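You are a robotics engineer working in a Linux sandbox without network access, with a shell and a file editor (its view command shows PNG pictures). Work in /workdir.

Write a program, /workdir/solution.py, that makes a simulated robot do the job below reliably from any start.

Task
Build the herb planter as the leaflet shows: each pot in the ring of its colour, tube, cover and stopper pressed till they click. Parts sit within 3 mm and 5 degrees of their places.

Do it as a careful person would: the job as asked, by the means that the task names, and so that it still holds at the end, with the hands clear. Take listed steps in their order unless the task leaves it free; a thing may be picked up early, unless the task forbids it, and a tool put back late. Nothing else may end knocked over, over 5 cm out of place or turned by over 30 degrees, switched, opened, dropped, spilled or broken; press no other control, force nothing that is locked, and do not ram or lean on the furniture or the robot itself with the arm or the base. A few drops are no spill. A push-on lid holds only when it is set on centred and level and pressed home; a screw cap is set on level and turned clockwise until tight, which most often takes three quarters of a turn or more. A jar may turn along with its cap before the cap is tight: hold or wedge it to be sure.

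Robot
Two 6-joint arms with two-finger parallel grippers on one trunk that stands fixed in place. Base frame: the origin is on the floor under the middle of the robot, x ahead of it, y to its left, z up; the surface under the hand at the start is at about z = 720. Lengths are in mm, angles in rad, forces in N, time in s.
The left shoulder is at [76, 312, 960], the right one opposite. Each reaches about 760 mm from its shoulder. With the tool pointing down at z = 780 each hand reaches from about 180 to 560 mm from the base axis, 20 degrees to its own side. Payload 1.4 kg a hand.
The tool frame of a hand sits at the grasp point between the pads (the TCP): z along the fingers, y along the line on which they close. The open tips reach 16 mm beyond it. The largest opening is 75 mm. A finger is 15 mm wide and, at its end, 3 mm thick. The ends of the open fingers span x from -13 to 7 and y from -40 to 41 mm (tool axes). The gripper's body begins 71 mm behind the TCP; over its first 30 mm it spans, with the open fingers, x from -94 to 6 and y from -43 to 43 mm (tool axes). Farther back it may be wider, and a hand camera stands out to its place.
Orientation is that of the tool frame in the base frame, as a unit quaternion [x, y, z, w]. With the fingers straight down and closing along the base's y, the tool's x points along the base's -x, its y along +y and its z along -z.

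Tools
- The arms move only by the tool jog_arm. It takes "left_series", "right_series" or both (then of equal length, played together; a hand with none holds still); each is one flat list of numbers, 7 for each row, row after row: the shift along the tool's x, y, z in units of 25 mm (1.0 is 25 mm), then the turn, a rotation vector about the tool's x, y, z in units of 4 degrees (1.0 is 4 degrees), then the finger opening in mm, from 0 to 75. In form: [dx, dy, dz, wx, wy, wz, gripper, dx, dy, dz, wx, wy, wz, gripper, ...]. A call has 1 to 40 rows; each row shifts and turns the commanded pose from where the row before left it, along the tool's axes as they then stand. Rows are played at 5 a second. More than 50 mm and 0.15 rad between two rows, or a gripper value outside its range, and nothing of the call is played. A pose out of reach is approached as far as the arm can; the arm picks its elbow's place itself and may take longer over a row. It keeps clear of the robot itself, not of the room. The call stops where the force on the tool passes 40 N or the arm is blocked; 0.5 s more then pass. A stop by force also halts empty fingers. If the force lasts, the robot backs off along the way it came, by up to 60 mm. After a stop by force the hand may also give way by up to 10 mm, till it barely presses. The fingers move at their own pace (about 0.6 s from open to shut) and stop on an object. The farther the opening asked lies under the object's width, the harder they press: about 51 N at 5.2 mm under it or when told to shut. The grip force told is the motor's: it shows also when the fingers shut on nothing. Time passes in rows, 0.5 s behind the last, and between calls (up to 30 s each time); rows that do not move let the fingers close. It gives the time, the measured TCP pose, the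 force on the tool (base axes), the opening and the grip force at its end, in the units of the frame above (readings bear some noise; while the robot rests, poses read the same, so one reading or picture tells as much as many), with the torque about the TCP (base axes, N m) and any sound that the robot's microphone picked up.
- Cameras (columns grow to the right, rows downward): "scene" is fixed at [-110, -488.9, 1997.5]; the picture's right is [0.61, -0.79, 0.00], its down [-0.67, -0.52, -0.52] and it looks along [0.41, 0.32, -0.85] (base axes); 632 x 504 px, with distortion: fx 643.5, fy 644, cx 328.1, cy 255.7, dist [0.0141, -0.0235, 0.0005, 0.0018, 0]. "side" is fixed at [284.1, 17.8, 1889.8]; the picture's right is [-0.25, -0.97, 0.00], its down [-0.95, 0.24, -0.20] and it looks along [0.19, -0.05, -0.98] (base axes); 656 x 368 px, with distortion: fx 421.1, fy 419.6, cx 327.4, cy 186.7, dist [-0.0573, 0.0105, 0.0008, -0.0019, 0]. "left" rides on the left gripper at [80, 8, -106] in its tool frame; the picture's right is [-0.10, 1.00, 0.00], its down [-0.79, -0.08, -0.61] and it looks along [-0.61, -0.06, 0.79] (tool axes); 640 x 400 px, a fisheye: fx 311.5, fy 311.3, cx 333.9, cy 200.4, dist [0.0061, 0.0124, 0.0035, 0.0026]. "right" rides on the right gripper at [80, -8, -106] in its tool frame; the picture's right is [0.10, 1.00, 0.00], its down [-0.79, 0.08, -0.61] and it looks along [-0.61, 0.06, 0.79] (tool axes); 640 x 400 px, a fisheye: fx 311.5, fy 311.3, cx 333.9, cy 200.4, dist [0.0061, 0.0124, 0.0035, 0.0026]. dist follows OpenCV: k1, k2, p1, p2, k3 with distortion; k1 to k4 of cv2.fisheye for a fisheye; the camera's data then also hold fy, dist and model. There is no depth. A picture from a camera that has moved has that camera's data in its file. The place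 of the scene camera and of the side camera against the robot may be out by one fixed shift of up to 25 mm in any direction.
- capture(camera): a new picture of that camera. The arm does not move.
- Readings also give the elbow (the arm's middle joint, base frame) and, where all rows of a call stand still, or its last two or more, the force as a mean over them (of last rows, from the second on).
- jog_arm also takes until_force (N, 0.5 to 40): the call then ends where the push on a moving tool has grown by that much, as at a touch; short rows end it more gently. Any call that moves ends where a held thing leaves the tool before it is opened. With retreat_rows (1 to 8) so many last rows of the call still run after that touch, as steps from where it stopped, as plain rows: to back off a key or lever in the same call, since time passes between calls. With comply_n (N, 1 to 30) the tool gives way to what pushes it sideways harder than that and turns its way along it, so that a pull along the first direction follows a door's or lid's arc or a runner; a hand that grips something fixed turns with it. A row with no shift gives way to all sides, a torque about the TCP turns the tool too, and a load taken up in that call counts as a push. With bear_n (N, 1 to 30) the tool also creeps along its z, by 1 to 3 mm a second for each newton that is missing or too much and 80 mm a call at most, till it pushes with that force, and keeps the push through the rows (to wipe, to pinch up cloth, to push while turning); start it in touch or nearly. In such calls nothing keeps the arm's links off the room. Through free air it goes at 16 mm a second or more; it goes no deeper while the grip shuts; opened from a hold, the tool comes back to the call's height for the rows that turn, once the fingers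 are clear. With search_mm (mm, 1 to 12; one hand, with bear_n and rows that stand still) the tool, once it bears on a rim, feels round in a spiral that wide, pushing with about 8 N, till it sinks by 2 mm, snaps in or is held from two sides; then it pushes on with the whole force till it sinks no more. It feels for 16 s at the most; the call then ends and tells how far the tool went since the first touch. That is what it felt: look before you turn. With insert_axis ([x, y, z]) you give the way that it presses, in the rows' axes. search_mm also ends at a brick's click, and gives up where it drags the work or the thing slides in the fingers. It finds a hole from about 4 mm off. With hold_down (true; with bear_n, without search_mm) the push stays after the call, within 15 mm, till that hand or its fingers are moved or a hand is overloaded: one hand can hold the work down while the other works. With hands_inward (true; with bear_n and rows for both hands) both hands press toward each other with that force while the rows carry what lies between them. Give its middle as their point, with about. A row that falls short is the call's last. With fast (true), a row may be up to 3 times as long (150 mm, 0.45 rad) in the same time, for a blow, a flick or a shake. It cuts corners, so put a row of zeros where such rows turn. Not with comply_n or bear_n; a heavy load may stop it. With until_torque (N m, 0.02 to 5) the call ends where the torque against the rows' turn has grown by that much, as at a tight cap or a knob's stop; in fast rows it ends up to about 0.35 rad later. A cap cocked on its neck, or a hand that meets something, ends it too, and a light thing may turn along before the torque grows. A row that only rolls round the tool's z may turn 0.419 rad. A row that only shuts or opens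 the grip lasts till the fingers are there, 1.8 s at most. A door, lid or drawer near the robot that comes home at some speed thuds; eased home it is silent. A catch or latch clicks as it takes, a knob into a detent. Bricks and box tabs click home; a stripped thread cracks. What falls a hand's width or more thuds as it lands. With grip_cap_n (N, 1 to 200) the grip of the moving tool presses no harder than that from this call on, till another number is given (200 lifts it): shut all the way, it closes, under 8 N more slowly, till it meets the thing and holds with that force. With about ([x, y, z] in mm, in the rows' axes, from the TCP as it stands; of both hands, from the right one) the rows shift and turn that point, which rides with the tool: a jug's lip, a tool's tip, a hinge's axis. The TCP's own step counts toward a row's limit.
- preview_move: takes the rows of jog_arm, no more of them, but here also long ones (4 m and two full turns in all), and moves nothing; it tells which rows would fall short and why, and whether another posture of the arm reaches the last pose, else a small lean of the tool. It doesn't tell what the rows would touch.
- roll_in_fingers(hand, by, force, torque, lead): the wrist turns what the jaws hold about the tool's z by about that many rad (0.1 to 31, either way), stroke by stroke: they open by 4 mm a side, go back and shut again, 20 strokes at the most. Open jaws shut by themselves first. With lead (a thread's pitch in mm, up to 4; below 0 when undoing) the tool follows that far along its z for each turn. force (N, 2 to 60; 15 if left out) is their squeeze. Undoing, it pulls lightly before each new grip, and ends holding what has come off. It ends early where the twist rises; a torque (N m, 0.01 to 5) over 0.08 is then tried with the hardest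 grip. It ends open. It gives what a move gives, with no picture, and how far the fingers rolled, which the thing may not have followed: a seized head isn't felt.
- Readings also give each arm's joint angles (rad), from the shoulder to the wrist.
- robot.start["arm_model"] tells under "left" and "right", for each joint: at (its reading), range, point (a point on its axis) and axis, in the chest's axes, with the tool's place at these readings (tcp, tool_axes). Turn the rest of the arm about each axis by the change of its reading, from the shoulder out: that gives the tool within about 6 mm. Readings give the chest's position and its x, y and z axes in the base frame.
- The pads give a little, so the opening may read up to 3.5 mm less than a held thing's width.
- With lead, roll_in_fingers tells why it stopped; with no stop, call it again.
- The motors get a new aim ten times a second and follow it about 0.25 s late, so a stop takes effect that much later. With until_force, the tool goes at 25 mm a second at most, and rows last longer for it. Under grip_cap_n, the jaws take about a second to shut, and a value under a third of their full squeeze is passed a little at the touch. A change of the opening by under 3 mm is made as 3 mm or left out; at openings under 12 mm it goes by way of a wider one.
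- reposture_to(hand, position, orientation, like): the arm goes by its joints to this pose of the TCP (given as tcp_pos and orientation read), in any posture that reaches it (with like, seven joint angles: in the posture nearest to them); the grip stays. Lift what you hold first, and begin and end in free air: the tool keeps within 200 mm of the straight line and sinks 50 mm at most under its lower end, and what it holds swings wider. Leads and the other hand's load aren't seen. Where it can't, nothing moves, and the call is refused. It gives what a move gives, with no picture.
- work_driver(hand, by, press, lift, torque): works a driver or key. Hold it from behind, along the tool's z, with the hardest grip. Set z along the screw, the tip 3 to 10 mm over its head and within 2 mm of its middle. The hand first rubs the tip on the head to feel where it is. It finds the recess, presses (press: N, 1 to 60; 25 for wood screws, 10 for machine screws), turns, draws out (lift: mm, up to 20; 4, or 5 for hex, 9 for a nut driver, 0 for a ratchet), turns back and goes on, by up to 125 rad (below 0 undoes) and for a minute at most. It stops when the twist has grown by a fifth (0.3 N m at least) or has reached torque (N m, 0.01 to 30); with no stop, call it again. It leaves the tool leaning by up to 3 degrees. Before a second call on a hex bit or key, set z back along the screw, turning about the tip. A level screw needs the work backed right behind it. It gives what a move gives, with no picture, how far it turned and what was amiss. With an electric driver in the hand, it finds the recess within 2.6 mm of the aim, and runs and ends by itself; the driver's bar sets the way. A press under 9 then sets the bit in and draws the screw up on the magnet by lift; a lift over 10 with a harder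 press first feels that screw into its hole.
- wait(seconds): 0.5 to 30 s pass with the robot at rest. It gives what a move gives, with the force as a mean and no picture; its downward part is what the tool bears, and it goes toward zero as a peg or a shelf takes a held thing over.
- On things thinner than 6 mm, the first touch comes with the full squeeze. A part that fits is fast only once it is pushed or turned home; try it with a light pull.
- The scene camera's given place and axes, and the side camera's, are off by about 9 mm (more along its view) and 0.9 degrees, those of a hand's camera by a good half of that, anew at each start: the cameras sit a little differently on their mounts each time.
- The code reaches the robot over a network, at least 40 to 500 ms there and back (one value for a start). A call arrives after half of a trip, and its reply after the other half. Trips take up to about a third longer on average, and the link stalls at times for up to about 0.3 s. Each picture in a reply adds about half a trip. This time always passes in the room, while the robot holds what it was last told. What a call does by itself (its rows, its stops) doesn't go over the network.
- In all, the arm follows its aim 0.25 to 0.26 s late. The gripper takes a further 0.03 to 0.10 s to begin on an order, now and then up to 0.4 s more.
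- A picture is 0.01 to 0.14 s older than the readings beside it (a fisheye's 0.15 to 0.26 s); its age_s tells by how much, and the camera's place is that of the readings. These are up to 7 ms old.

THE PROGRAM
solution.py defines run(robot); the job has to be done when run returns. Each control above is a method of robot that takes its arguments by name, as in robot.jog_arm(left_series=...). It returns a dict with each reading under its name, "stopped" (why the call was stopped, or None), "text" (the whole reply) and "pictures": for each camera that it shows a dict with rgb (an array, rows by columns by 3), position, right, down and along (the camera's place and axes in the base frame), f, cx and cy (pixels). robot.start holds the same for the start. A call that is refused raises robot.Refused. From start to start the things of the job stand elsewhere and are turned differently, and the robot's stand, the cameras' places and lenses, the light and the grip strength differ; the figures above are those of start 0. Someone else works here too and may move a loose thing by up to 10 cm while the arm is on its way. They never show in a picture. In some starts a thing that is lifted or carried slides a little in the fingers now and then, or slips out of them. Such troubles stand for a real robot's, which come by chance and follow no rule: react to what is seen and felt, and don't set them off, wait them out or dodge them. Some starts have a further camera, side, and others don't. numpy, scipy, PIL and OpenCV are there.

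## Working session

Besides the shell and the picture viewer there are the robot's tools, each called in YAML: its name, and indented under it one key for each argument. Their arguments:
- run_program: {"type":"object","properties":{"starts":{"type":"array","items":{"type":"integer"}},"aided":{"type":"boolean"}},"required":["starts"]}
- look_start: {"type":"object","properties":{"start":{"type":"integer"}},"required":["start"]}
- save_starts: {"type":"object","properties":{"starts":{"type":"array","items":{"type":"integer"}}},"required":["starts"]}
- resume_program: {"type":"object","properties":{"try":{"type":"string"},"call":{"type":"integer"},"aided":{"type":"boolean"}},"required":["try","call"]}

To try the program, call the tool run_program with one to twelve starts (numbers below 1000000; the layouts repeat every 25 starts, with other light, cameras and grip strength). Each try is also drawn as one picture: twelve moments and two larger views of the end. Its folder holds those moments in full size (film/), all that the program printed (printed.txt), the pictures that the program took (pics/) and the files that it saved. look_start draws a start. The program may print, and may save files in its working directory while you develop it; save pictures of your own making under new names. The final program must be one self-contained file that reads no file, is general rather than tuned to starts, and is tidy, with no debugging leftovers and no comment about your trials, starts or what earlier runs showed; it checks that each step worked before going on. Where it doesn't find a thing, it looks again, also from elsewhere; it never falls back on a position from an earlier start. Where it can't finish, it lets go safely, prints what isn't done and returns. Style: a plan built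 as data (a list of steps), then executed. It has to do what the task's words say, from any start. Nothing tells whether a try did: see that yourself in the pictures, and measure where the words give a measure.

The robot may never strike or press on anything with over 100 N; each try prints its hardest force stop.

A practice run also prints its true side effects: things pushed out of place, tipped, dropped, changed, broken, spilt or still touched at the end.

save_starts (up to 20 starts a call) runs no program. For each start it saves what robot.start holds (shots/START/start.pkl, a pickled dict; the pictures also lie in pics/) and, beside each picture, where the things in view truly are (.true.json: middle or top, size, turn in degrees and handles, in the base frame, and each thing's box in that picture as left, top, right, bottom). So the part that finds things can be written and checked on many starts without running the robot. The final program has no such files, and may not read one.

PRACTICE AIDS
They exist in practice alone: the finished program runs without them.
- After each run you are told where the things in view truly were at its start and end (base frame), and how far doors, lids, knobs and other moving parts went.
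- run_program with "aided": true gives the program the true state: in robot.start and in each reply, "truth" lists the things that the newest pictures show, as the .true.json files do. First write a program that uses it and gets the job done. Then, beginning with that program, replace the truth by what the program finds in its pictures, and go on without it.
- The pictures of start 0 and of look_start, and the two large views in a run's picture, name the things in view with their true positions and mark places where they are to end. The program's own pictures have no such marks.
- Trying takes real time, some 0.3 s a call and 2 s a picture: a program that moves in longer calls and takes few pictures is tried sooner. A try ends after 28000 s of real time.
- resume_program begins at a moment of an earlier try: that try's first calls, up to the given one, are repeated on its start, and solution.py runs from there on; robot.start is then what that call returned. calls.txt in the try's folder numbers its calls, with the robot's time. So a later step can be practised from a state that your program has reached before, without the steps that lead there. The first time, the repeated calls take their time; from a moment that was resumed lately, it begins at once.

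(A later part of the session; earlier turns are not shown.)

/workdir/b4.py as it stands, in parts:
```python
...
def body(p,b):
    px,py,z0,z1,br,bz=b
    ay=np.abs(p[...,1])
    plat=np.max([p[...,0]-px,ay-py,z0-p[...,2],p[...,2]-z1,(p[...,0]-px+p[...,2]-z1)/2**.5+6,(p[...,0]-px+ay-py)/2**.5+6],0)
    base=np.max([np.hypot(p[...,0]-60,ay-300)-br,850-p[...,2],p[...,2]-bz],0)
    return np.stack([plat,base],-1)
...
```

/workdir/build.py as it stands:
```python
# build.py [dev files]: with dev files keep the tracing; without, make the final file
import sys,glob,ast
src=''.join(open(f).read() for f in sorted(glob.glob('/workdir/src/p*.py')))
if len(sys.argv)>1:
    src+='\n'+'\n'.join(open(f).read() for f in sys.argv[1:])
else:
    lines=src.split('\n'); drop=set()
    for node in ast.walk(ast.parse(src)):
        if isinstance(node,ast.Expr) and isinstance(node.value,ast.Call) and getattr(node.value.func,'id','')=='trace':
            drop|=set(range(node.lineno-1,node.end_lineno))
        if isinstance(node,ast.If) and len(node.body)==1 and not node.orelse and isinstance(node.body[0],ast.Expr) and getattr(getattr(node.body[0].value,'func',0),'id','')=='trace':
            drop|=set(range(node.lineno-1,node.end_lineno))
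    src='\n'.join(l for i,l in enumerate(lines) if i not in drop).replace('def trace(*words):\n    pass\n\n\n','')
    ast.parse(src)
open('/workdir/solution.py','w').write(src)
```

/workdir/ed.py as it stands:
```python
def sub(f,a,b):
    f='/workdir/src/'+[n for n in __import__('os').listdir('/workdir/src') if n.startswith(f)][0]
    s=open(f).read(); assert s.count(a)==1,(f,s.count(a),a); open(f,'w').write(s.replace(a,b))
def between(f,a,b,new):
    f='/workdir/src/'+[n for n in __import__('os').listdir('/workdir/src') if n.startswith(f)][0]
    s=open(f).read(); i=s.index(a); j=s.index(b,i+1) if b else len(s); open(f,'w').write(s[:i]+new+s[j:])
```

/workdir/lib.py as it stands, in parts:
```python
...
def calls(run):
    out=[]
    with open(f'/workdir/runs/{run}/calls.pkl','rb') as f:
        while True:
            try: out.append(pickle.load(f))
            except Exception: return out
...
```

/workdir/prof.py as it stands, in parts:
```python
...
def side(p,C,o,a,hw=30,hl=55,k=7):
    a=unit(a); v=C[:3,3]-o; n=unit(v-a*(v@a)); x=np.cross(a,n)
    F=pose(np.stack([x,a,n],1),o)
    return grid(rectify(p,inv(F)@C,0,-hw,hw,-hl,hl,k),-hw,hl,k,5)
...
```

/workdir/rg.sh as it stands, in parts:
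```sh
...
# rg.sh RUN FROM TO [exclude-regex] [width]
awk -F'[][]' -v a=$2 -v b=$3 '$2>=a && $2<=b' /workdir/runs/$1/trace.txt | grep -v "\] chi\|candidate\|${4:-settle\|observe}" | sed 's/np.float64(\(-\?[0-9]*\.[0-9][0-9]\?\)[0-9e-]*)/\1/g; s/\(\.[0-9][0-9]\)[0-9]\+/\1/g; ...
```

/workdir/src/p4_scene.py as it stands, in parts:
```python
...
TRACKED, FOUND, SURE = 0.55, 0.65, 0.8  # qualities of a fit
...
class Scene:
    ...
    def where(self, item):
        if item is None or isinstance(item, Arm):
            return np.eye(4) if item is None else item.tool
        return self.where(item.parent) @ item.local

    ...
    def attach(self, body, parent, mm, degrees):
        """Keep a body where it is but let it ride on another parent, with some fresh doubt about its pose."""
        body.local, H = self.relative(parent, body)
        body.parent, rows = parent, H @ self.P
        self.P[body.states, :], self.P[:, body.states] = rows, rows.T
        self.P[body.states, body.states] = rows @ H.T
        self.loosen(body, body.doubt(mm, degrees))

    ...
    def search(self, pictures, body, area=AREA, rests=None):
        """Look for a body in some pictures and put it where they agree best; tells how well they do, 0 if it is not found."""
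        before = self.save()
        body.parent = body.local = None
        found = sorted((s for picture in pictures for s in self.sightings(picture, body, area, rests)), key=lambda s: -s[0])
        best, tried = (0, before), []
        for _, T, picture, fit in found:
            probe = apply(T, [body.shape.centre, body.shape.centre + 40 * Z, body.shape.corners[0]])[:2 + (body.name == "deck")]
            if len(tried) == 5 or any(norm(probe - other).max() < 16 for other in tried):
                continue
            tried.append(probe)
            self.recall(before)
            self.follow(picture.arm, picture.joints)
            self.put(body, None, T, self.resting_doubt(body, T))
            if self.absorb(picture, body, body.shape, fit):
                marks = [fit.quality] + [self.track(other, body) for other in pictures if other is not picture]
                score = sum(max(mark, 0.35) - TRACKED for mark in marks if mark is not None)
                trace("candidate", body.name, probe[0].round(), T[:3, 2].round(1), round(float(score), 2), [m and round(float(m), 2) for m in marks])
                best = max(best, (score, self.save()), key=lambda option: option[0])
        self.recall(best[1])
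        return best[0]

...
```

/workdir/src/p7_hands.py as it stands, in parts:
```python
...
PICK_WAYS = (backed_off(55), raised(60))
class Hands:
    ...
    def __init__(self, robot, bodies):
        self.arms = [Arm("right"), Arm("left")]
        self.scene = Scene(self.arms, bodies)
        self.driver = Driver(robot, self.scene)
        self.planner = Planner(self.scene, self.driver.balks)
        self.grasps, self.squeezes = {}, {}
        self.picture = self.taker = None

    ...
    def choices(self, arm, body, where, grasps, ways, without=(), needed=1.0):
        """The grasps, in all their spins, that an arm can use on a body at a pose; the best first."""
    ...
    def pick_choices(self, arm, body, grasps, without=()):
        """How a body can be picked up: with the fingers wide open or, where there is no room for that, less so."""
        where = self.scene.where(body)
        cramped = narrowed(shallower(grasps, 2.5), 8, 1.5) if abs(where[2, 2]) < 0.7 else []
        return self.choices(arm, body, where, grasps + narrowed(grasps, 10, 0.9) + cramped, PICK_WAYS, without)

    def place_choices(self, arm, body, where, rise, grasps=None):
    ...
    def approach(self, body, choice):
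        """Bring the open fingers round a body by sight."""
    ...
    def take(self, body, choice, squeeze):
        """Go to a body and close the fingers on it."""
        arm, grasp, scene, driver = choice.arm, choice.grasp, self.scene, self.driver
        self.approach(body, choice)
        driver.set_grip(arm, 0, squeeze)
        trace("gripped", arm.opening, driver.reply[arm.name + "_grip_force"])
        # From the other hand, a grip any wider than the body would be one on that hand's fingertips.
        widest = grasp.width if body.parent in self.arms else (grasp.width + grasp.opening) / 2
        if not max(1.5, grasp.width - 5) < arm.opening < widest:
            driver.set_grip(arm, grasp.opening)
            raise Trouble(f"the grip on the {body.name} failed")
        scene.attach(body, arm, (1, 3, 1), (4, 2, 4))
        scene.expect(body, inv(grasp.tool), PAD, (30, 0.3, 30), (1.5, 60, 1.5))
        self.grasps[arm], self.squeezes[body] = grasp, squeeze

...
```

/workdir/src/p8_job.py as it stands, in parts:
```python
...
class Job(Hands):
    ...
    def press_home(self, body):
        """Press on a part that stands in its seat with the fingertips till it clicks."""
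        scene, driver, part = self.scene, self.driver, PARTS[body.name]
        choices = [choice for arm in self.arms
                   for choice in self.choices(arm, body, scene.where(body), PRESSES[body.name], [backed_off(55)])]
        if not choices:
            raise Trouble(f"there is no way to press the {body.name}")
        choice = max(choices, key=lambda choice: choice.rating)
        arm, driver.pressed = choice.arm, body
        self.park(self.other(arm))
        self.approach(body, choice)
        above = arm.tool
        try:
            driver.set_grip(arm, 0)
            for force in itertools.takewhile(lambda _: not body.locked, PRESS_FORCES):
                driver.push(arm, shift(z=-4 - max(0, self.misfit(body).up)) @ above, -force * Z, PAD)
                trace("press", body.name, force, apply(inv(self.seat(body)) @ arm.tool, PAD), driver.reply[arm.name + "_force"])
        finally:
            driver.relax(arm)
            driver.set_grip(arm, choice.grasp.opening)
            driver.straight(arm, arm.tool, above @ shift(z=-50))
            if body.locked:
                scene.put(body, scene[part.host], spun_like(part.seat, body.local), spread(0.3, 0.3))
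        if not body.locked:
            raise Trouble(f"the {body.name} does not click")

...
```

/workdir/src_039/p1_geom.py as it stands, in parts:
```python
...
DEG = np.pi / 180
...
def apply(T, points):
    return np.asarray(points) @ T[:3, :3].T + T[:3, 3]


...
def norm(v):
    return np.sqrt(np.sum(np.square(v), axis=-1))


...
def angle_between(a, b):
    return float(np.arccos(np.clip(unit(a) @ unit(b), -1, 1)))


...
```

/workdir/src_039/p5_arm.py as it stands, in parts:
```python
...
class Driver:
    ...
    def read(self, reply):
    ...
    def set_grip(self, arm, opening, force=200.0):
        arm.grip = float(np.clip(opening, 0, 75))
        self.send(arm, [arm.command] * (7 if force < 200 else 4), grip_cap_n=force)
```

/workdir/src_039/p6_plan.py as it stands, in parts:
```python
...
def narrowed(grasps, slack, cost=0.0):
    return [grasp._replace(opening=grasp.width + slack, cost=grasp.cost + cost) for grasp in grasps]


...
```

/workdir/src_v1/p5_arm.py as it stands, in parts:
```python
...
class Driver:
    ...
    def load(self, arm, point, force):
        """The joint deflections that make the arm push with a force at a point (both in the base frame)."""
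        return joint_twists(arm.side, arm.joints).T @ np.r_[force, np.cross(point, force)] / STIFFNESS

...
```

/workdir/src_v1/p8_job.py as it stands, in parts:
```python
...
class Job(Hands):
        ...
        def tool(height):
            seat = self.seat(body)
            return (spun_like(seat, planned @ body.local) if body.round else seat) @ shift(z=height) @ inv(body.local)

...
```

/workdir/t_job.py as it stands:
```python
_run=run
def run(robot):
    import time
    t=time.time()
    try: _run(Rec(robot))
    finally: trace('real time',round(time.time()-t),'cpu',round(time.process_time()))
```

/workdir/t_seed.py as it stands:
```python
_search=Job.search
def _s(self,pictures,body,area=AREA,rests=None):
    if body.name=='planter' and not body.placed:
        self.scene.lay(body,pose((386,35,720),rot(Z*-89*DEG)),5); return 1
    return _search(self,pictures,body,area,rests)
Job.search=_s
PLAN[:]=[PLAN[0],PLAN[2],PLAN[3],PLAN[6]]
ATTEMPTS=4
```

```bash
cd /workdir && export OMP_NUM_THREADS=1 && cat rec.py | head -50; cat > rp.py <<'E'
# rp.py RUN UNTIL FROM [old=new ...] : replay a try's replies through the present source
import sys,glob,pickle,numpy as np
src=''.join(open(f).read() for f in sorted(glob.glob('/workdir/src/p*.py')))
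for p in sys.argv[4:]:
    a,b=p.split('=>'); assert a in src; src=src.replace(a,b)
f=open('/workdir/runs/%s/calls.pkl'%sys.argv[1],'rb'); N=[0]
class End(BaseException): pass
class R:
    class Refused(Exception): pass
    start=pickle.load(f)[2]
    def __getattr__(s,k):
        def call(**a):
            kk,aa,r=pickle.load(f); N[0]+=1
            if N[0]>int(sys.argv[2]) or kk!=k: print('end at',N[0],k,kk); raise End
            return r
        return call
import traceback
G={'_tb':traceback}; exec(src,G); np.set_printoptions(precision=2,suppress=True,linewidth=200)
G['trace']=lambda *w: N[0]>=int(sys.argv[3]) and w[0] not in('chi','settle') and print('[%d]'%N[0],*w)
try: G['run'](R())
except End: pass
E
time python rp.py 039_start51 212 196 "< 5.8:=>< 8:" | cut -c1-200
```

```text
import pickle as _pk, traceback as _tb
np.set_printoptions(precision=2,suppress=True,linewidth=200)
class Rec:
    def __init__(s,r):
        s._r=r; s.start=r.start; s.Refused=r.Refused; s._f=open('calls.pkl','wb'); _pk.dump(('start',{},r.start),s._f); s._f.flush(); s.n=0; s.truth={t['name']:t for t in r.start.get('truth',[])}
    def __getattr__(s,k):
        def f(**a):
            s.n+=1
            r=getattr(s._r,k)(**a); _pk.dump((k,a,r),s._f); s._f.flush()
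            s.truth.update({t['name']:t for t in r.get('truth') or []})
            return r
        return f
_tf=None
def trace(*w):
    global _tf
    if _tf is None: _tf=open('trace.txt','w',buffering=1)
    print('[%d]'%(Rec.me.n if hasattr(Rec,'me') else 0),*w,file=_tf)
_i=Rec.__init__
def _init(s,r): _i(s,r); Rec.me=s
Rec.__init__=_init
_pi=Picture.__init__
def _pinit(s,d,arm): _pi(s,d,arm); s.n=Rec.me.n
Picture.__init__=_pinit
_tk=Scene.track; _kf=None
def _track(sc,pic,body):
    global _kf
    if _kf is None: _kf=open('tracks.pkl','wb')
    sc.follow(pic.arm,pic.joints); ex,H=sc.relative(pic.arm.camera,body); S=H@sc.P@H.T+spread(.5,.3,pose(body.shape.centre))+body.freedom(1)
    names={id(PALM):'PALM',id(CAMERA_MOUNT):'CAMERA_MOUNT',id(FINGERS[1]):'F1',id(FINGERS[-1]):'F-1',id(FOREARM):'FOREARM',id(WRIST):'WRIST',**{id(b.shape):b.name for b in sc.bodies.values()}}
    scr=[(names.get(id(s)),T,m) for s,T,m in sc.screens(pic,body)]
    q=_tk(sc,pic,body)
    if pic.n==Rec.me.n: _pk.dump(dict(n=pic.n,name=body.name,ex=ex,S=S,scr=scr,q=q,T=sc.relative(pic.arm.camera,body)[0],parent=getattr(body.parent,'name',None),arm=pic.arm.name),_kf); _kf.flush()
    return q
Scene.track=_track
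_TRUE={'planter':'teal planter','deck':'planter deck','orange pot':'basil pot','purple pot':'purple basil pot','yellow pot':'oregano pot','float':'level float','tube':'gauge tube','cover':'gauge cover','stopper':'filler stopper'}
_tr=trace
def trace(*w):
    if w[0]=='released' and Rec.me.truth:
        w+=tuple(' T:%s %s y%d t%d'%(n,t['centre'],t['yaw'],t['tilt']) for n in (w[1],PARTS[w[1]].host) for t in [Rec.me.truth.get(_TRUE[n])] if t)
    _tr(*w)
[196] observe right {'planter': 0.55, 'deck': 0}
[197] observe left {'planter': 0.7, 'deck': 0, 'orange pot': 0.82, 'purple pot': 0.9, 'yellow pot': 1.0, 'stopper': 0.86}
[197] released deck [7.   4.88 0.14]
[202] observe left {'deck': 0, 'yellow pot': 0, 'float': 0.75, 'tube': 0.84}
[206] observe left {'deck': 0, 'orange pot': 0.64}
[210] observe left {'deck': 0, 'purple pot': 0.88, 'yellow pot': 0.94, 'float': 0.9, 'tube': 0.98}
[210] search deck 0 0
[210] search deck 0 0
end at 213 wait wait
real	0m44.858s
user	0m44.403s
sys	0m0.424s
```

```bash
cd /workdir && export OMP_NUM_THREADS=1 && time python rp.py 039_start51 252 209 "< 5.8:=>< 8:" "            if fit and fit.quality > FOUND and fit.seen > 0.3=>            rests and trace('guess',picture.arm.name,round(_,2),T[:3,3],T[:3,2],T[2,0].round(2),fit and (round(fit.quality,2),round(fit.seen,2)),fit and (camera@fit.pose)[:3,2])
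            if fit and fit.quality > FOUND and fit.seen > 0.3" | sed 's/np.float64//g; s/  */ /g' | cut -c1-150 | head -50
```

```text
[210] observe left {'deck': 0, 'purple pot': 0.88, 'yellow pot': 0.94, 'float': 0.9, 'tube': 0.98}
[210] search deck 0 0
[210] guess left 0.32 [417.85 36.61 802. ] [0.69 0.15 0.71] 0.0 (np.float32(0.32), (0.87)) [0.7 0.16 0.7 ]
[210] guess left 0.3 [398.21 36.12 802. ] [0.62 0.36 0.7 ] 0.12 (np.float32(0.24), (0.98)) [0.71 0.35 0.61]
[210] search deck 0 0
[230] search deck 0 0
[230] guess left 0.32 [417.85 36.61 802. ] [0.69 0.15 0.71] 0.0 (np.float32(0.32), (0.87)) [0.7 0.16 0.7 ]
[230] guess left 0.3 [398.21 36.12 802. ] [0.62 0.36 0.7 ] 0.12 (np.float32(0.24), (0.98)) [0.71 0.35 0.61]
[230] guess left 0.41 [399.42 40.13 802. ] [0.72 0.03 0.7 ] 0.12 (np.float32(0.17), (0.87)) [0.73 0.03 0.69]
[230] guess left 0.4 [391.05 67.31 802. ] [ 0.71 -0.12 0.7 ] -0.12 (np.float32(0.36), (0.67)) [ 0.72 -0.13 0.68]
[230] guess left 0.37 [402.69 37.43 802. ] [0.72 0.03 0.7 ] -0.12 None None
[230] guess left 0.35 [433.66 9.42 802. ] [ 0.68 -0.22 0.7 ] -0.12 (np.float32(0.41), (0.59)) [ 0.68 -0.2 0.7 ]
[230] guess left 0.34 [401.77 87.93 802. ] [ 0.69 -0.14 0.71] 0.0 (np.float32(0.47), (0.71)) [ 0.71 -0.16 0.69]
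[230] guess left 0.37 [404.19 20.82 802. ] [ 0.72 -0.02 0.7 ] -0.12 (np.float32(0.23), (0.86)) [0.76 0.01 0.65]
[230] guess left 0.32 [425.03 -4.55 802. ] [0.66 0.27 0.7 ] 0.12 None None
[230] guess left 0.31 [414.95 42.4 802. ] [0.49 0.18 0.85] 0.15 (np.float32(0.48), (0.52)) [0.7 0.26 0.66]
[230] guess left 0.3 [401.66 65.42 802. ] [ 0.68 -0.22 0.7 ] -0.12 (np.float32(0.09), (0.91)) [ 0.7 -0.17 0.69]
[230] guess left 0.3 [452.22 19.91 802. ] [-0.46 -0.24 0.85] -0.15 (np.float32(0.15), (0.65)) [-0.54 -0.31 0.78]
[230] search deck 0 0
[251] search deck 0 0
[251] guess left 0.32 [417.85 36.61 802. ] [0.69 0.15 0.71] 0.0 (np.float32(0.32), (0.87)) [0.7 0.16 0.7 ]
[251] guess left 0.3 [398.21 36.12 802. ] [0.62 0.36 0.7 ] 0.12 (np.float32(0.24), (0.98)) [0.71 0.35 0.61]
[251] guess left 0.41 [399.42 40.13 802. ] [0.72 0.03 0.7 ] 0.12 (np.float32(0.17), (0.87)) [0.73 0.03 0.69]
[251] guess left 0.4 [391.05 67.31 802. ] [ 0.71 -0.12 0.7 ] -0.12 (np.float32(0.36), (0.67)) [ 0.72 -0.13 0.68]
[251] guess left 0.37 [402.69 37.43 802. ] [0.72 0.03 0.7 ] -0.12 None None
[251] guess left 0.35 [433.66 9.42 802. ] [ 0.68 -0.22 0.7 ] -0.12 (np.float32(0.41), (0.59)) [ 0.68 -0.2 0.7 ]
[251] guess left 0.34 [401.77 87.93 802. ] [ 0.69 -0.14 0.71] 0.0 (np.float32(0.47), (0.71)) [ 0.71 -0.16 0.69]
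[251] guess left 0.37 [404.19 20.82 802. ] [ 0.72 -0.02 0.7 ] -0.12 (np.float32(0.23), (0.86)) [0.76 0.01 0.65]
[251] guess left 0.32 [425.03 -4.55 802. ] [0.66 0.27 0.7 ] 0.12 None None
[251] guess left 0.31 [414.95 42.4 802. ] [0.49 0.18 0.85] 0.15 (np.float32(0.48), (0.52)) [0.7 0.26 0.66]
[251] guess left 0.3 [401.66 65.42 802. ] [ 0.68 -0.22 0.7 ] -0.12 (np.float32(0.09), (0.91)) [ 0.7 -0.17 0.69]
[251] guess left 0.3 [452.22 19.91 802. ] [-0.46 -0.24 0.85] -0.15 (np.float32(0.15), (0.65)) [-0.54 -0.31 0.78]
[251] guess right 0.63 [378.39 -13.03 802. ] [0.68 0.22 0.7 ] 0.12 None None
[251] guess right 0.45 [385.31 5.02 802. ] [0.42 0.3 0.85] 0.15 None None
[251] guess right 0.36 [397.01 17.72 802. ] [0.71 0.13 0.7 ] 0.12 None None
[251] guess right 0.51 [394.39 -5.03 802. ] [0.68 0.22 0.7 ] 0.12 None None
[251] guess right 0.44 [384.37 29.05 802. ] [0.68 0.2 0.71] 0.0 None None
[251] guess right 0.4 [430.05 42.69 802. ] [0.71 0. 0.71] 0.0 None None
[251] guess right 0.38 [431.42 8.13 802. ] [0.72 0.03 0.7 ] 0.12 None None
[251] guess right 0.36 [397.01 25.72 802. ] [0.71 0.13 0.7 ] 0.12 None None
[251] search deck 0 0
end at 253 jog_arm jog_arm
real	0m55.292s
user	0m54.867s
sys	0m0.405s
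```

```bash
cd /workdir && export OMP_NUM_THREADS=1 && python - <<'E'
from ed import *
sub('p4','''                score = sum(max(mark, 0.35) - TRACKED for mark in marks if mark is not None)
''','''                score = sum(max(mark, 0.5 if rests else 0.35) - TRACKED for mark in marks if mark is not None)
''')
sub('p4','''        """Look for a body in some pictures and put it where they agree best; tells how well they do, 0 if it is not found."""
''','''        """Look for a body in some pictures and put it where they agree best; tells how well they do, 0 if it is not found.

        With rests, only these are tried instead of its shape's own, and a picture that misses it counts for less.
        """
''')
E
python build.py rec.py t_job.py t_seed.py
```

```text
(no output)
```

resume_program:
  try: "runs/039_start51"
  call: 213
  aided: true

```text
start 51: the program ran to its end; ended at 1323 s after 473 calls; force stops 0; side effects: none; picture: runs/042_start51/film.png
truly, at the start (base frame, mm): teal planter middle [565.0, 50.0, 755.0], turned -90.0 degrees; planter deck middle [371.0, -239.0, 751.0], turned -88.0 degrees; basil pot middle [564.0, 235.0, 778.0], turned 58.0 degrees; purple basil pot middle [444.0, 236.0, 777.0], turned -131.0 degrees; oregano pot middle [319.0, 229.0, 776.0], turned 70.0 degrees; level float middle [532.0, -242.0, 779.0], turned -88.0 degrees; gauge tube middle [467.0, -208.0, 745.0], turned 160.0 degrees; gauge cover middle [493.0, -340.0, 747.0], turned -100.0 degrees; filler stopper middle [566.0, 305.0, 741.0], turned -83.0 degrees; herb pot board middle [457.0, 341.0, 725.0], turned -92.0 degrees; planter parts board middle [451.0, -236.0, 734.0], turned -88.0 degrees
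truly, at the end (base frame, mm): teal planter middle [386.0, 35.0, 755.0], turned -89.0 degrees; planter deck middle [384.0, 32.0, 806.0], turned -86.0 degrees; basil pot middle [564.0, 235.0, 778.0], turned 58.0 degrees; purple basil pot middle [444.0, 236.0, 777.0], turned -131.0 degrees; oregano pot middle [319.0, 229.0, 776.0], turned 70.0 degrees; level float middle [532.0, -242.0, 779.0], turned -88.0 degrees; gauge tube middle [467.0, -208.0, 745.0], turned 160.0 degrees; gauge cover middle [496.0, -340.0, 747.0], turned -6.0 degrees; filler stopper middle [566.0, 305.0, 741.0], turned -83.0 degrees; herb pot board middle [457.0, 341.0, 725.0], turned -92.0 degrees; planter parts board middle [451.0, -236.0, 734.0], turned -88.0 degrees; red towel middle [499.0, 602.0, 742.0], its own corners [[456.0, 497.0, 746.0], [588.0, 537.0, 723.0], [509.0, 564.0, 780.0], [400.0, 709.0, 723.0]], 19% lying open
lay the deck into the planter: the deck is not before the fingers
lay the deck into the planter: the deck is not before the fingers
lay the deck into the planter: the deck is not before the fingers
lay the deck into the planter: the deck is not to be seen
Not done: lay the deck into the planter; press the stopper in; check that the deck lies flat
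```

```bash
cd /workdir; R=$(ls runs | tail -1); python sm.py $R | cut -c1-400; grep "candidate deck\|fetch\|level\|released\|TROUBLE\|gripped\|in hand deck" runs/$R/trace.txt | sed 's/  */ /g' | cut -c1-140 | head -36
```

```text
042_start51 find@144 | end@473 fl !162:fingers fl !269:fingers fl !369:fingers !472:deck is not to be seen | time 733 cpu 129
[63] candidate deck [383. -6. 806.] [0.7 0.2 0.7] 0.24 [0.79, None, None, None, None]
[157] candidate deck [381. 33. 806.] [0.7 0.2 0.7] 1.0 [0.93, 0.8, 0.92]
[157] fetch deck left -0.8254920196067996 18 [ -1. -0.06 0.08 -0.07 0.96 -0.26 -0.06 -0.27 -0.96 359.92 48.18 814.54]
[162] TROUBLE lay the deck into the planter the deck is not before the fingers 
[264] candidate deck [389. 25. 806.] [0.7 0.1 0.7] 0.17 [0.99, 0, 0, 0, 0, None, None, None, 0, None, None, None, None, 0, None, None, 0.62,
[264] candidate deck [385. 29. 806.] [0.7 0. 0.7] 0.29 [0.99, 0, 0, 0, 0, None, None, None, 0, None, None, None, None, 0.63, None, None, 0.6
[264] fetch deck left -0.8503705561307422 18 [ -0.99 -0.06 0.09 -0.08 0.96 -0.27 -0.06 -0.28 -0.96 357.05 48.84 814.79]
[269] TROUBLE lay the deck into the planter the deck is not before the fingers 
[364] candidate deck [389. 27. 806.] [0.7 0.1 0.7] 0.1 [0.98, 0, 0, 0, 0, None, None, None, 0, None, None, None, None, 0, None, None, 0.57, 
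[364] fetch deck left -0.8450874049303415 18 [ -0.99 -0.06 0.08 -0.08 0.96 -0.27 -0.06 -0.28 -0.96 356.4 49.98 814.59]
[369] TROUBLE lay the deck into the planter the deck is not before the fingers 
[472] TROUBLE lay the deck into the planter the deck is not to be seen 
```

```bash
cd /workdir && export OMP_NUM_THREADS=1 && python - <<'E'
from ed import *
sub('p7','''        self.grasps, self.squeezes = {}, {}
''','''        self.grasps, self.squeezes, self.failures = {}, {}, []
''')
sub('p7','''        return self.choices(arm, body, where, grasps + narrowed(grasps, 10, 0.9) + cramped, PICK_WAYS, without)
''','''        choices = self.choices(arm, body, where, grasps + narrowed(grasps, 10, 0.9) + cramped, PICK_WAYS, without)
        return [choice._replace(rating=choice.rating - self.setback(body, choice)) for choice in choices]

    def setback(self, body, choice):
        """How much less a choice is liked because the arm has failed more than once there, all the more if from that side."""
        centre = apply(self.scene.where(body), body.shape.centre)
        weights = [1 + (angle_between(choice.tool[:3, 0], failed.tool[:3, 0]) < 25 * DEG) for failed, place in self.failures
                   if failed.arm is choice.arm and norm(place - centre) < 20]
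        return 0.8 * sum(weights[1:])
''')
sub('p7','''        self.approach(body, choice)
        driver.set_grip(arm, 0, squeeze)
''','''        self.failures.append((choice, apply(scene.where(body), body.shape.centre)))  # till the grip holds
        self.approach(body, choice)
        driver.set_grip(arm, 0, squeeze)
''')
sub('p7','''        scene.attach(body, arm, (1, 3, 1), (4, 2, 4))
''','''        self.failures.pop()
        scene.attach(body, arm, (1, 3, 1), (4, 2, 4))
''')
E
grep -n "pick_choices" src/*.py | cut -c1-170; sed -n '/def any_pick/,/def stand_aside/p' src/p8_job.py; sed -i 's/ATTEMPTS=4/ATTEMPTS=6/' t_seed.py; python build.py && python lint.py; python build.py rec.py t_job.py t_seed.py
```

```text
src/p7_hands.py:129:    def pick_choices(self, arm, body, grasps, without=()):
src/p8_job.py:157:            for choice in self.pick_choices(arm, planter, PLANTER_GRASPS):
src/p8_job.py:262:                       for choice in self.pick_choices(arm, body, part.other_grasps + part.grasps, without)),
src/p8_job.py:267:        direct = [choice for arm in self.arms for choice in self.pick_choices(arm, body, usable[arm], without)]
    def any_pick(self, body, needed, without=()):
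        """A way to pick a part up only to put it down in a better place, with so much room; or None."""
        part = PARTS[body.name]
        grasps = part.grasps + part.other_grasps + skewed(part.other_grasps)
        grasps += [grasp._replace(opening=grasp.opening - 8, cost=grasp.cost + 1) for grasp in shallower(grasps, 3)]
        picks = [choice for arm in self.arms for choice in
                 self.choices(arm, body, self.scene.where(body), grasps, (backed_off(55), raised(40)), without, needed)]
        return max(picks, key=lambda choice: choice.rating, default=None)

    def stand_aside(self, body):
```

resume_program:
  try: "runs/039_start51"
  call: 213
  aided: true

```text
start 51: the program ran to its end; ended at 1846 s after 723 calls; force stops 0; side effects: none; picture: runs/043_start51/film.png
truly, at the start (base frame, mm): teal planter middle [565.0, 50.0, 755.0], turned -90.0 degrees; planter deck middle [371.0, -239.0, 751.0], turned -88.0 degrees; basil pot middle [564.0, 235.0, 778.0], turned 58.0 degrees; purple basil pot middle [444.0, 236.0, 777.0], turned -131.0 degrees; oregano pot middle [319.0, 229.0, 776.0], turned 70.0 degrees; level float middle [532.0, -242.0, 779.0], turned -88.0 degrees; gauge tube middle [467.0, -208.0, 745.0], turned 160.0 degrees; gauge cover middle [493.0, -340.0, 747.0], turned -100.0 degrees; filler stopper middle [566.0, 305.0, 741.0], turned -83.0 degrees; herb pot board middle [457.0, 341.0, 725.0], turned -92.0 degrees; planter parts board middle [451.0, -236.0, 734.0], turned -88.0 degrees
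truly, at the end (base frame, mm): teal planter middle [386.0, 35.0, 755.0], turned -89.0 degrees; planter deck middle [384.0, 32.0, 806.0], turned -86.0 degrees; basil pot middle [564.0, 235.0, 778.0], turned 58.0 degrees; purple basil pot middle [444.0, 236.0, 777.0], turned -131.0 degrees; oregano pot middle [319.0, 229.0, 776.0], turned 70.0 degrees; level float middle [532.0, -242.0, 779.0], turned -88.0 degrees; gauge tube middle [467.0, -208.0, 745.0], turned 160.0 degrees; gauge cover middle [496.0, -340.0, 747.0], turned -6.0 degrees; filler stopper middle [566.0, 305.0, 741.0], turned -83.0 degrees; herb pot board middle [457.0, 341.0, 725.0], turned -92.0 degrees; planter parts board middle [451.0, -236.0, 734.0], turned -88.0 degrees; red towel middle [499.0, 602.0, 742.0], its own corners [[456.0, 497.0, 746.0], [588.0, 537.0, 723.0], [509.0, 564.0, 780.0], [400.0, 709.0, 723.0]], 19% lying open
lay the deck into the planter: the deck is not before the fingers
lay the deck into the planter: the deck is not before the fingers
lay the deck into the planter: the deck is not before the fingers
lay the deck into the planter: the deck is not before the fingers
lay the deck into the planter: the deck is not to be seen
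lay the deck into the planter: the deck is not before the fingers
Not done: lay the deck into the planter; press the stopper in; check that the deck lies flat
```

```bash
cd /workdir; R=$(ls runs | tail -1); python sm.py $R | cut -c1-400; grep "fetch\|level\|released\|TROUBLE\|gripped\|in hand deck" runs/$R/trace.txt | sed 's/  */ /g' | cut -c1-140 | head -30
```

```text
043_start51 find@105 | end@723 fl !205:fingers fl !312:fingers fl !420:fingers fl !528:fingers !622:deck is not to be seen fl !722:fingers | time 1021 cpu 203
[200] fetch deck left -0.8340720382914596 18 [ -1. -0.05 0.08 -0.07 0.96 -0.27 -0.07 -0.27 -0.96 360.61 47.46 814.2 ]
[205] TROUBLE lay the deck into the planter the deck is not before the fingers 
[307] fetch deck left -0.8509516355937567 18 [ -0.99 -0.06 0.09 -0.08 0.96 -0.27 -0.07 -0.28 -0.96 358.53 48.41 813.82]
[312] TROUBLE lay the deck into the planter the deck is not before the fingers 
[415] fetch deck left -2.4519851067145657 18 [ -0.99 -0.06 0.08 -0.08 0.96 -0.27 -0.06 -0.28 -0.96 356.6 50.53 813.66]
[420] TROUBLE lay the deck into the planter the deck is not before the fingers 
[523] fetch deck left -4.055208951841147 18 [ -0.99 -0.06 0.09 -0.08 0.96 -0.27 -0.07 -0.28 -0.96 356.13 50.34 814.5 ]
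[528] TROUBLE lay the deck into the planter the deck is not before the fingers 
[622] TROUBLE lay the deck into the planter the deck is not to be seen 
[717] fetch deck left -5.652307958195662 18 [ -0.99 -0.06 0.09 -0.08 0.96 -0.27 -0.07 -0.28 -0.96 356.73 49.29 814.03]
[722] TROUBLE lay the deck into the planter the deck is not before the fingers 
```

```bash
cd /workdir && export OMP_NUM_THREADS=1 && cat fv.py | head -20; python fv.py 043_start51 deck 205 312 && python -c "
import cv2
a=cv2.imread('/workdir/v/a.jpg'); print(a.shape); s=min(1,1100/a.shape[1]); cv2.imwrite('/workdir/v/a.jpg',cv2.resize(a,None,fx=s,fy=s,interpolation=cv2.INTER_AREA))"
```

```text
# fv.py RUN NAME n n n... : full pictures near calls with the expected outline of a body
from lib import *
import sys
run,name=sys.argv[1:3]; ns=[int(a) for a in sys.argv[3:]]; ims=[]
T=[t for t in tracks(run) if t['name']==name]
for n in ns:
    ts=[t for t in T if t['n']==n]
    t=ts[0]; pic=t.pic; P=t['T'] if t['q'] else t['ex']
    c=apply(P,t['shape'].centre); uv=pic.project(c); r=max(70,2.5*t['shape'].radius*311/norm(c)); size=480; k=size/2/r
    M=np.array([[k,0,size/2-k*uv[0]],[0,k,size/2-k*uv[1]]])
    im=cv2.warpAffine(np.clip(255*(pic.rgb/255)**.7,0,255).astype(np.uint8),M,(size,size),flags=cv2.INTER_CUBIC)
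    e,_=pic.visible_edges(t['shape'],P,t['scr'])
    if len(e):
        for u,v in pic.trace(P,e)[0]@M[:,:2].T+M[:,2]: cv2.circle(im,(int(u*8),int(v*8)),9,(0,255,0),-1,cv2.LINE_AA,3)
    ims.append(lab(im,'%d q%s'%(n,t['q'] and round(float(t['q']),2))))
sheet(ims,min(4,len(ims)),'v/a.jpg')
(480, 960, 3)
```

View /workdir/v/a.jpg

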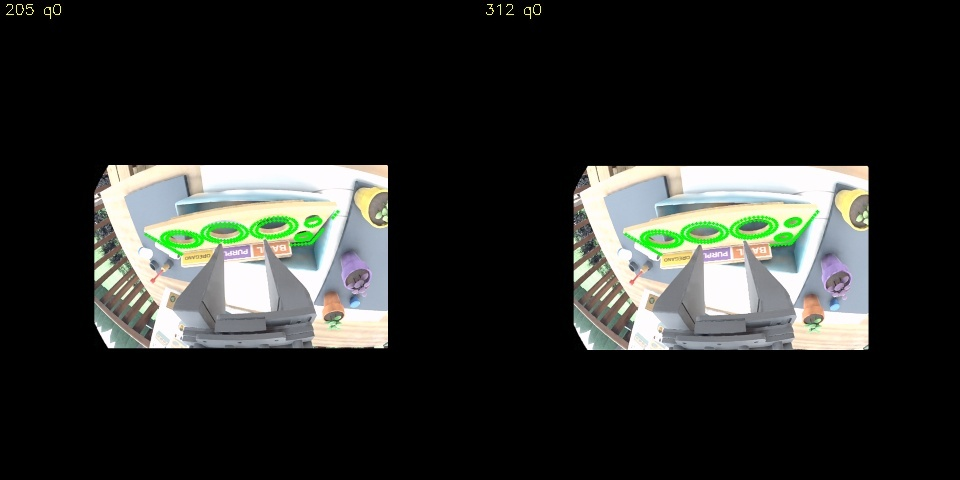

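```bash
cd /workdir && export OMP_NUM_THREADS=1 && python build.py rec.py t_job.py && python lint.py; wc -l solution.py; ls src; cat build.py; cat t_job.py
```

```text
long 994 149
long 1656 157
long 2041 144
long 2080 135
long 2122 138
long 2129 133
long 2156 138
long 2394 195
long 2417 140
long 2418 192
long 2421 196
long 2424 229
long 2428 147
2436 solution.py
p1_geom.py
p2_shapes.py
p3_vision.py
p4_scene.py
p5_arm.py
p6_plan.py
p7_hands.py
p8_job.py
p9_run.py
# build.py [dev files]: with dev files keep the tracing; without, make the final file
import sys,glob,ast
src=''.join(open(f).read() for f in sorted(glob.glob('/workdir/src/p*.py')))
if len(sys.argv)>1:
    src+='\n'+'\n'.join(open(f).read() for f in sys.argv[1:])
else:
    lines=src.split('\n'); drop=set()
    for node in ast.walk(ast.parse(src)):
        if isinstance(node,ast.Expr) and isinstance(node.value,ast.Call) and getattr(node.value.func,'id','')=='trace':
            drop|=set(range(node.lineno-1,node.end_lineno))
        if isinstance(node,ast.If) and len(node.body)==1 and not node.orelse and isinstance(node.body[0],ast.Expr) and getattr(getattr(node.body[0].value,'func',0),'id','')=='trace':
            drop|=set(range(node.lineno-1,node.end_lineno))
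    src='\n'.join(l for i,l in enumerate(lines) if i not in drop).replace('def trace(*words):\n    pass\n\n\n','')
    ast.parse(src)
open('/workdir/solution.py','w').write(src)
_run=run
def run(robot):
    import time
    t=time.time()
    try: _run(Rec(robot))
    finally: trace('real time',round(time.time()-t),'cpu',round(time.process_time()))
```

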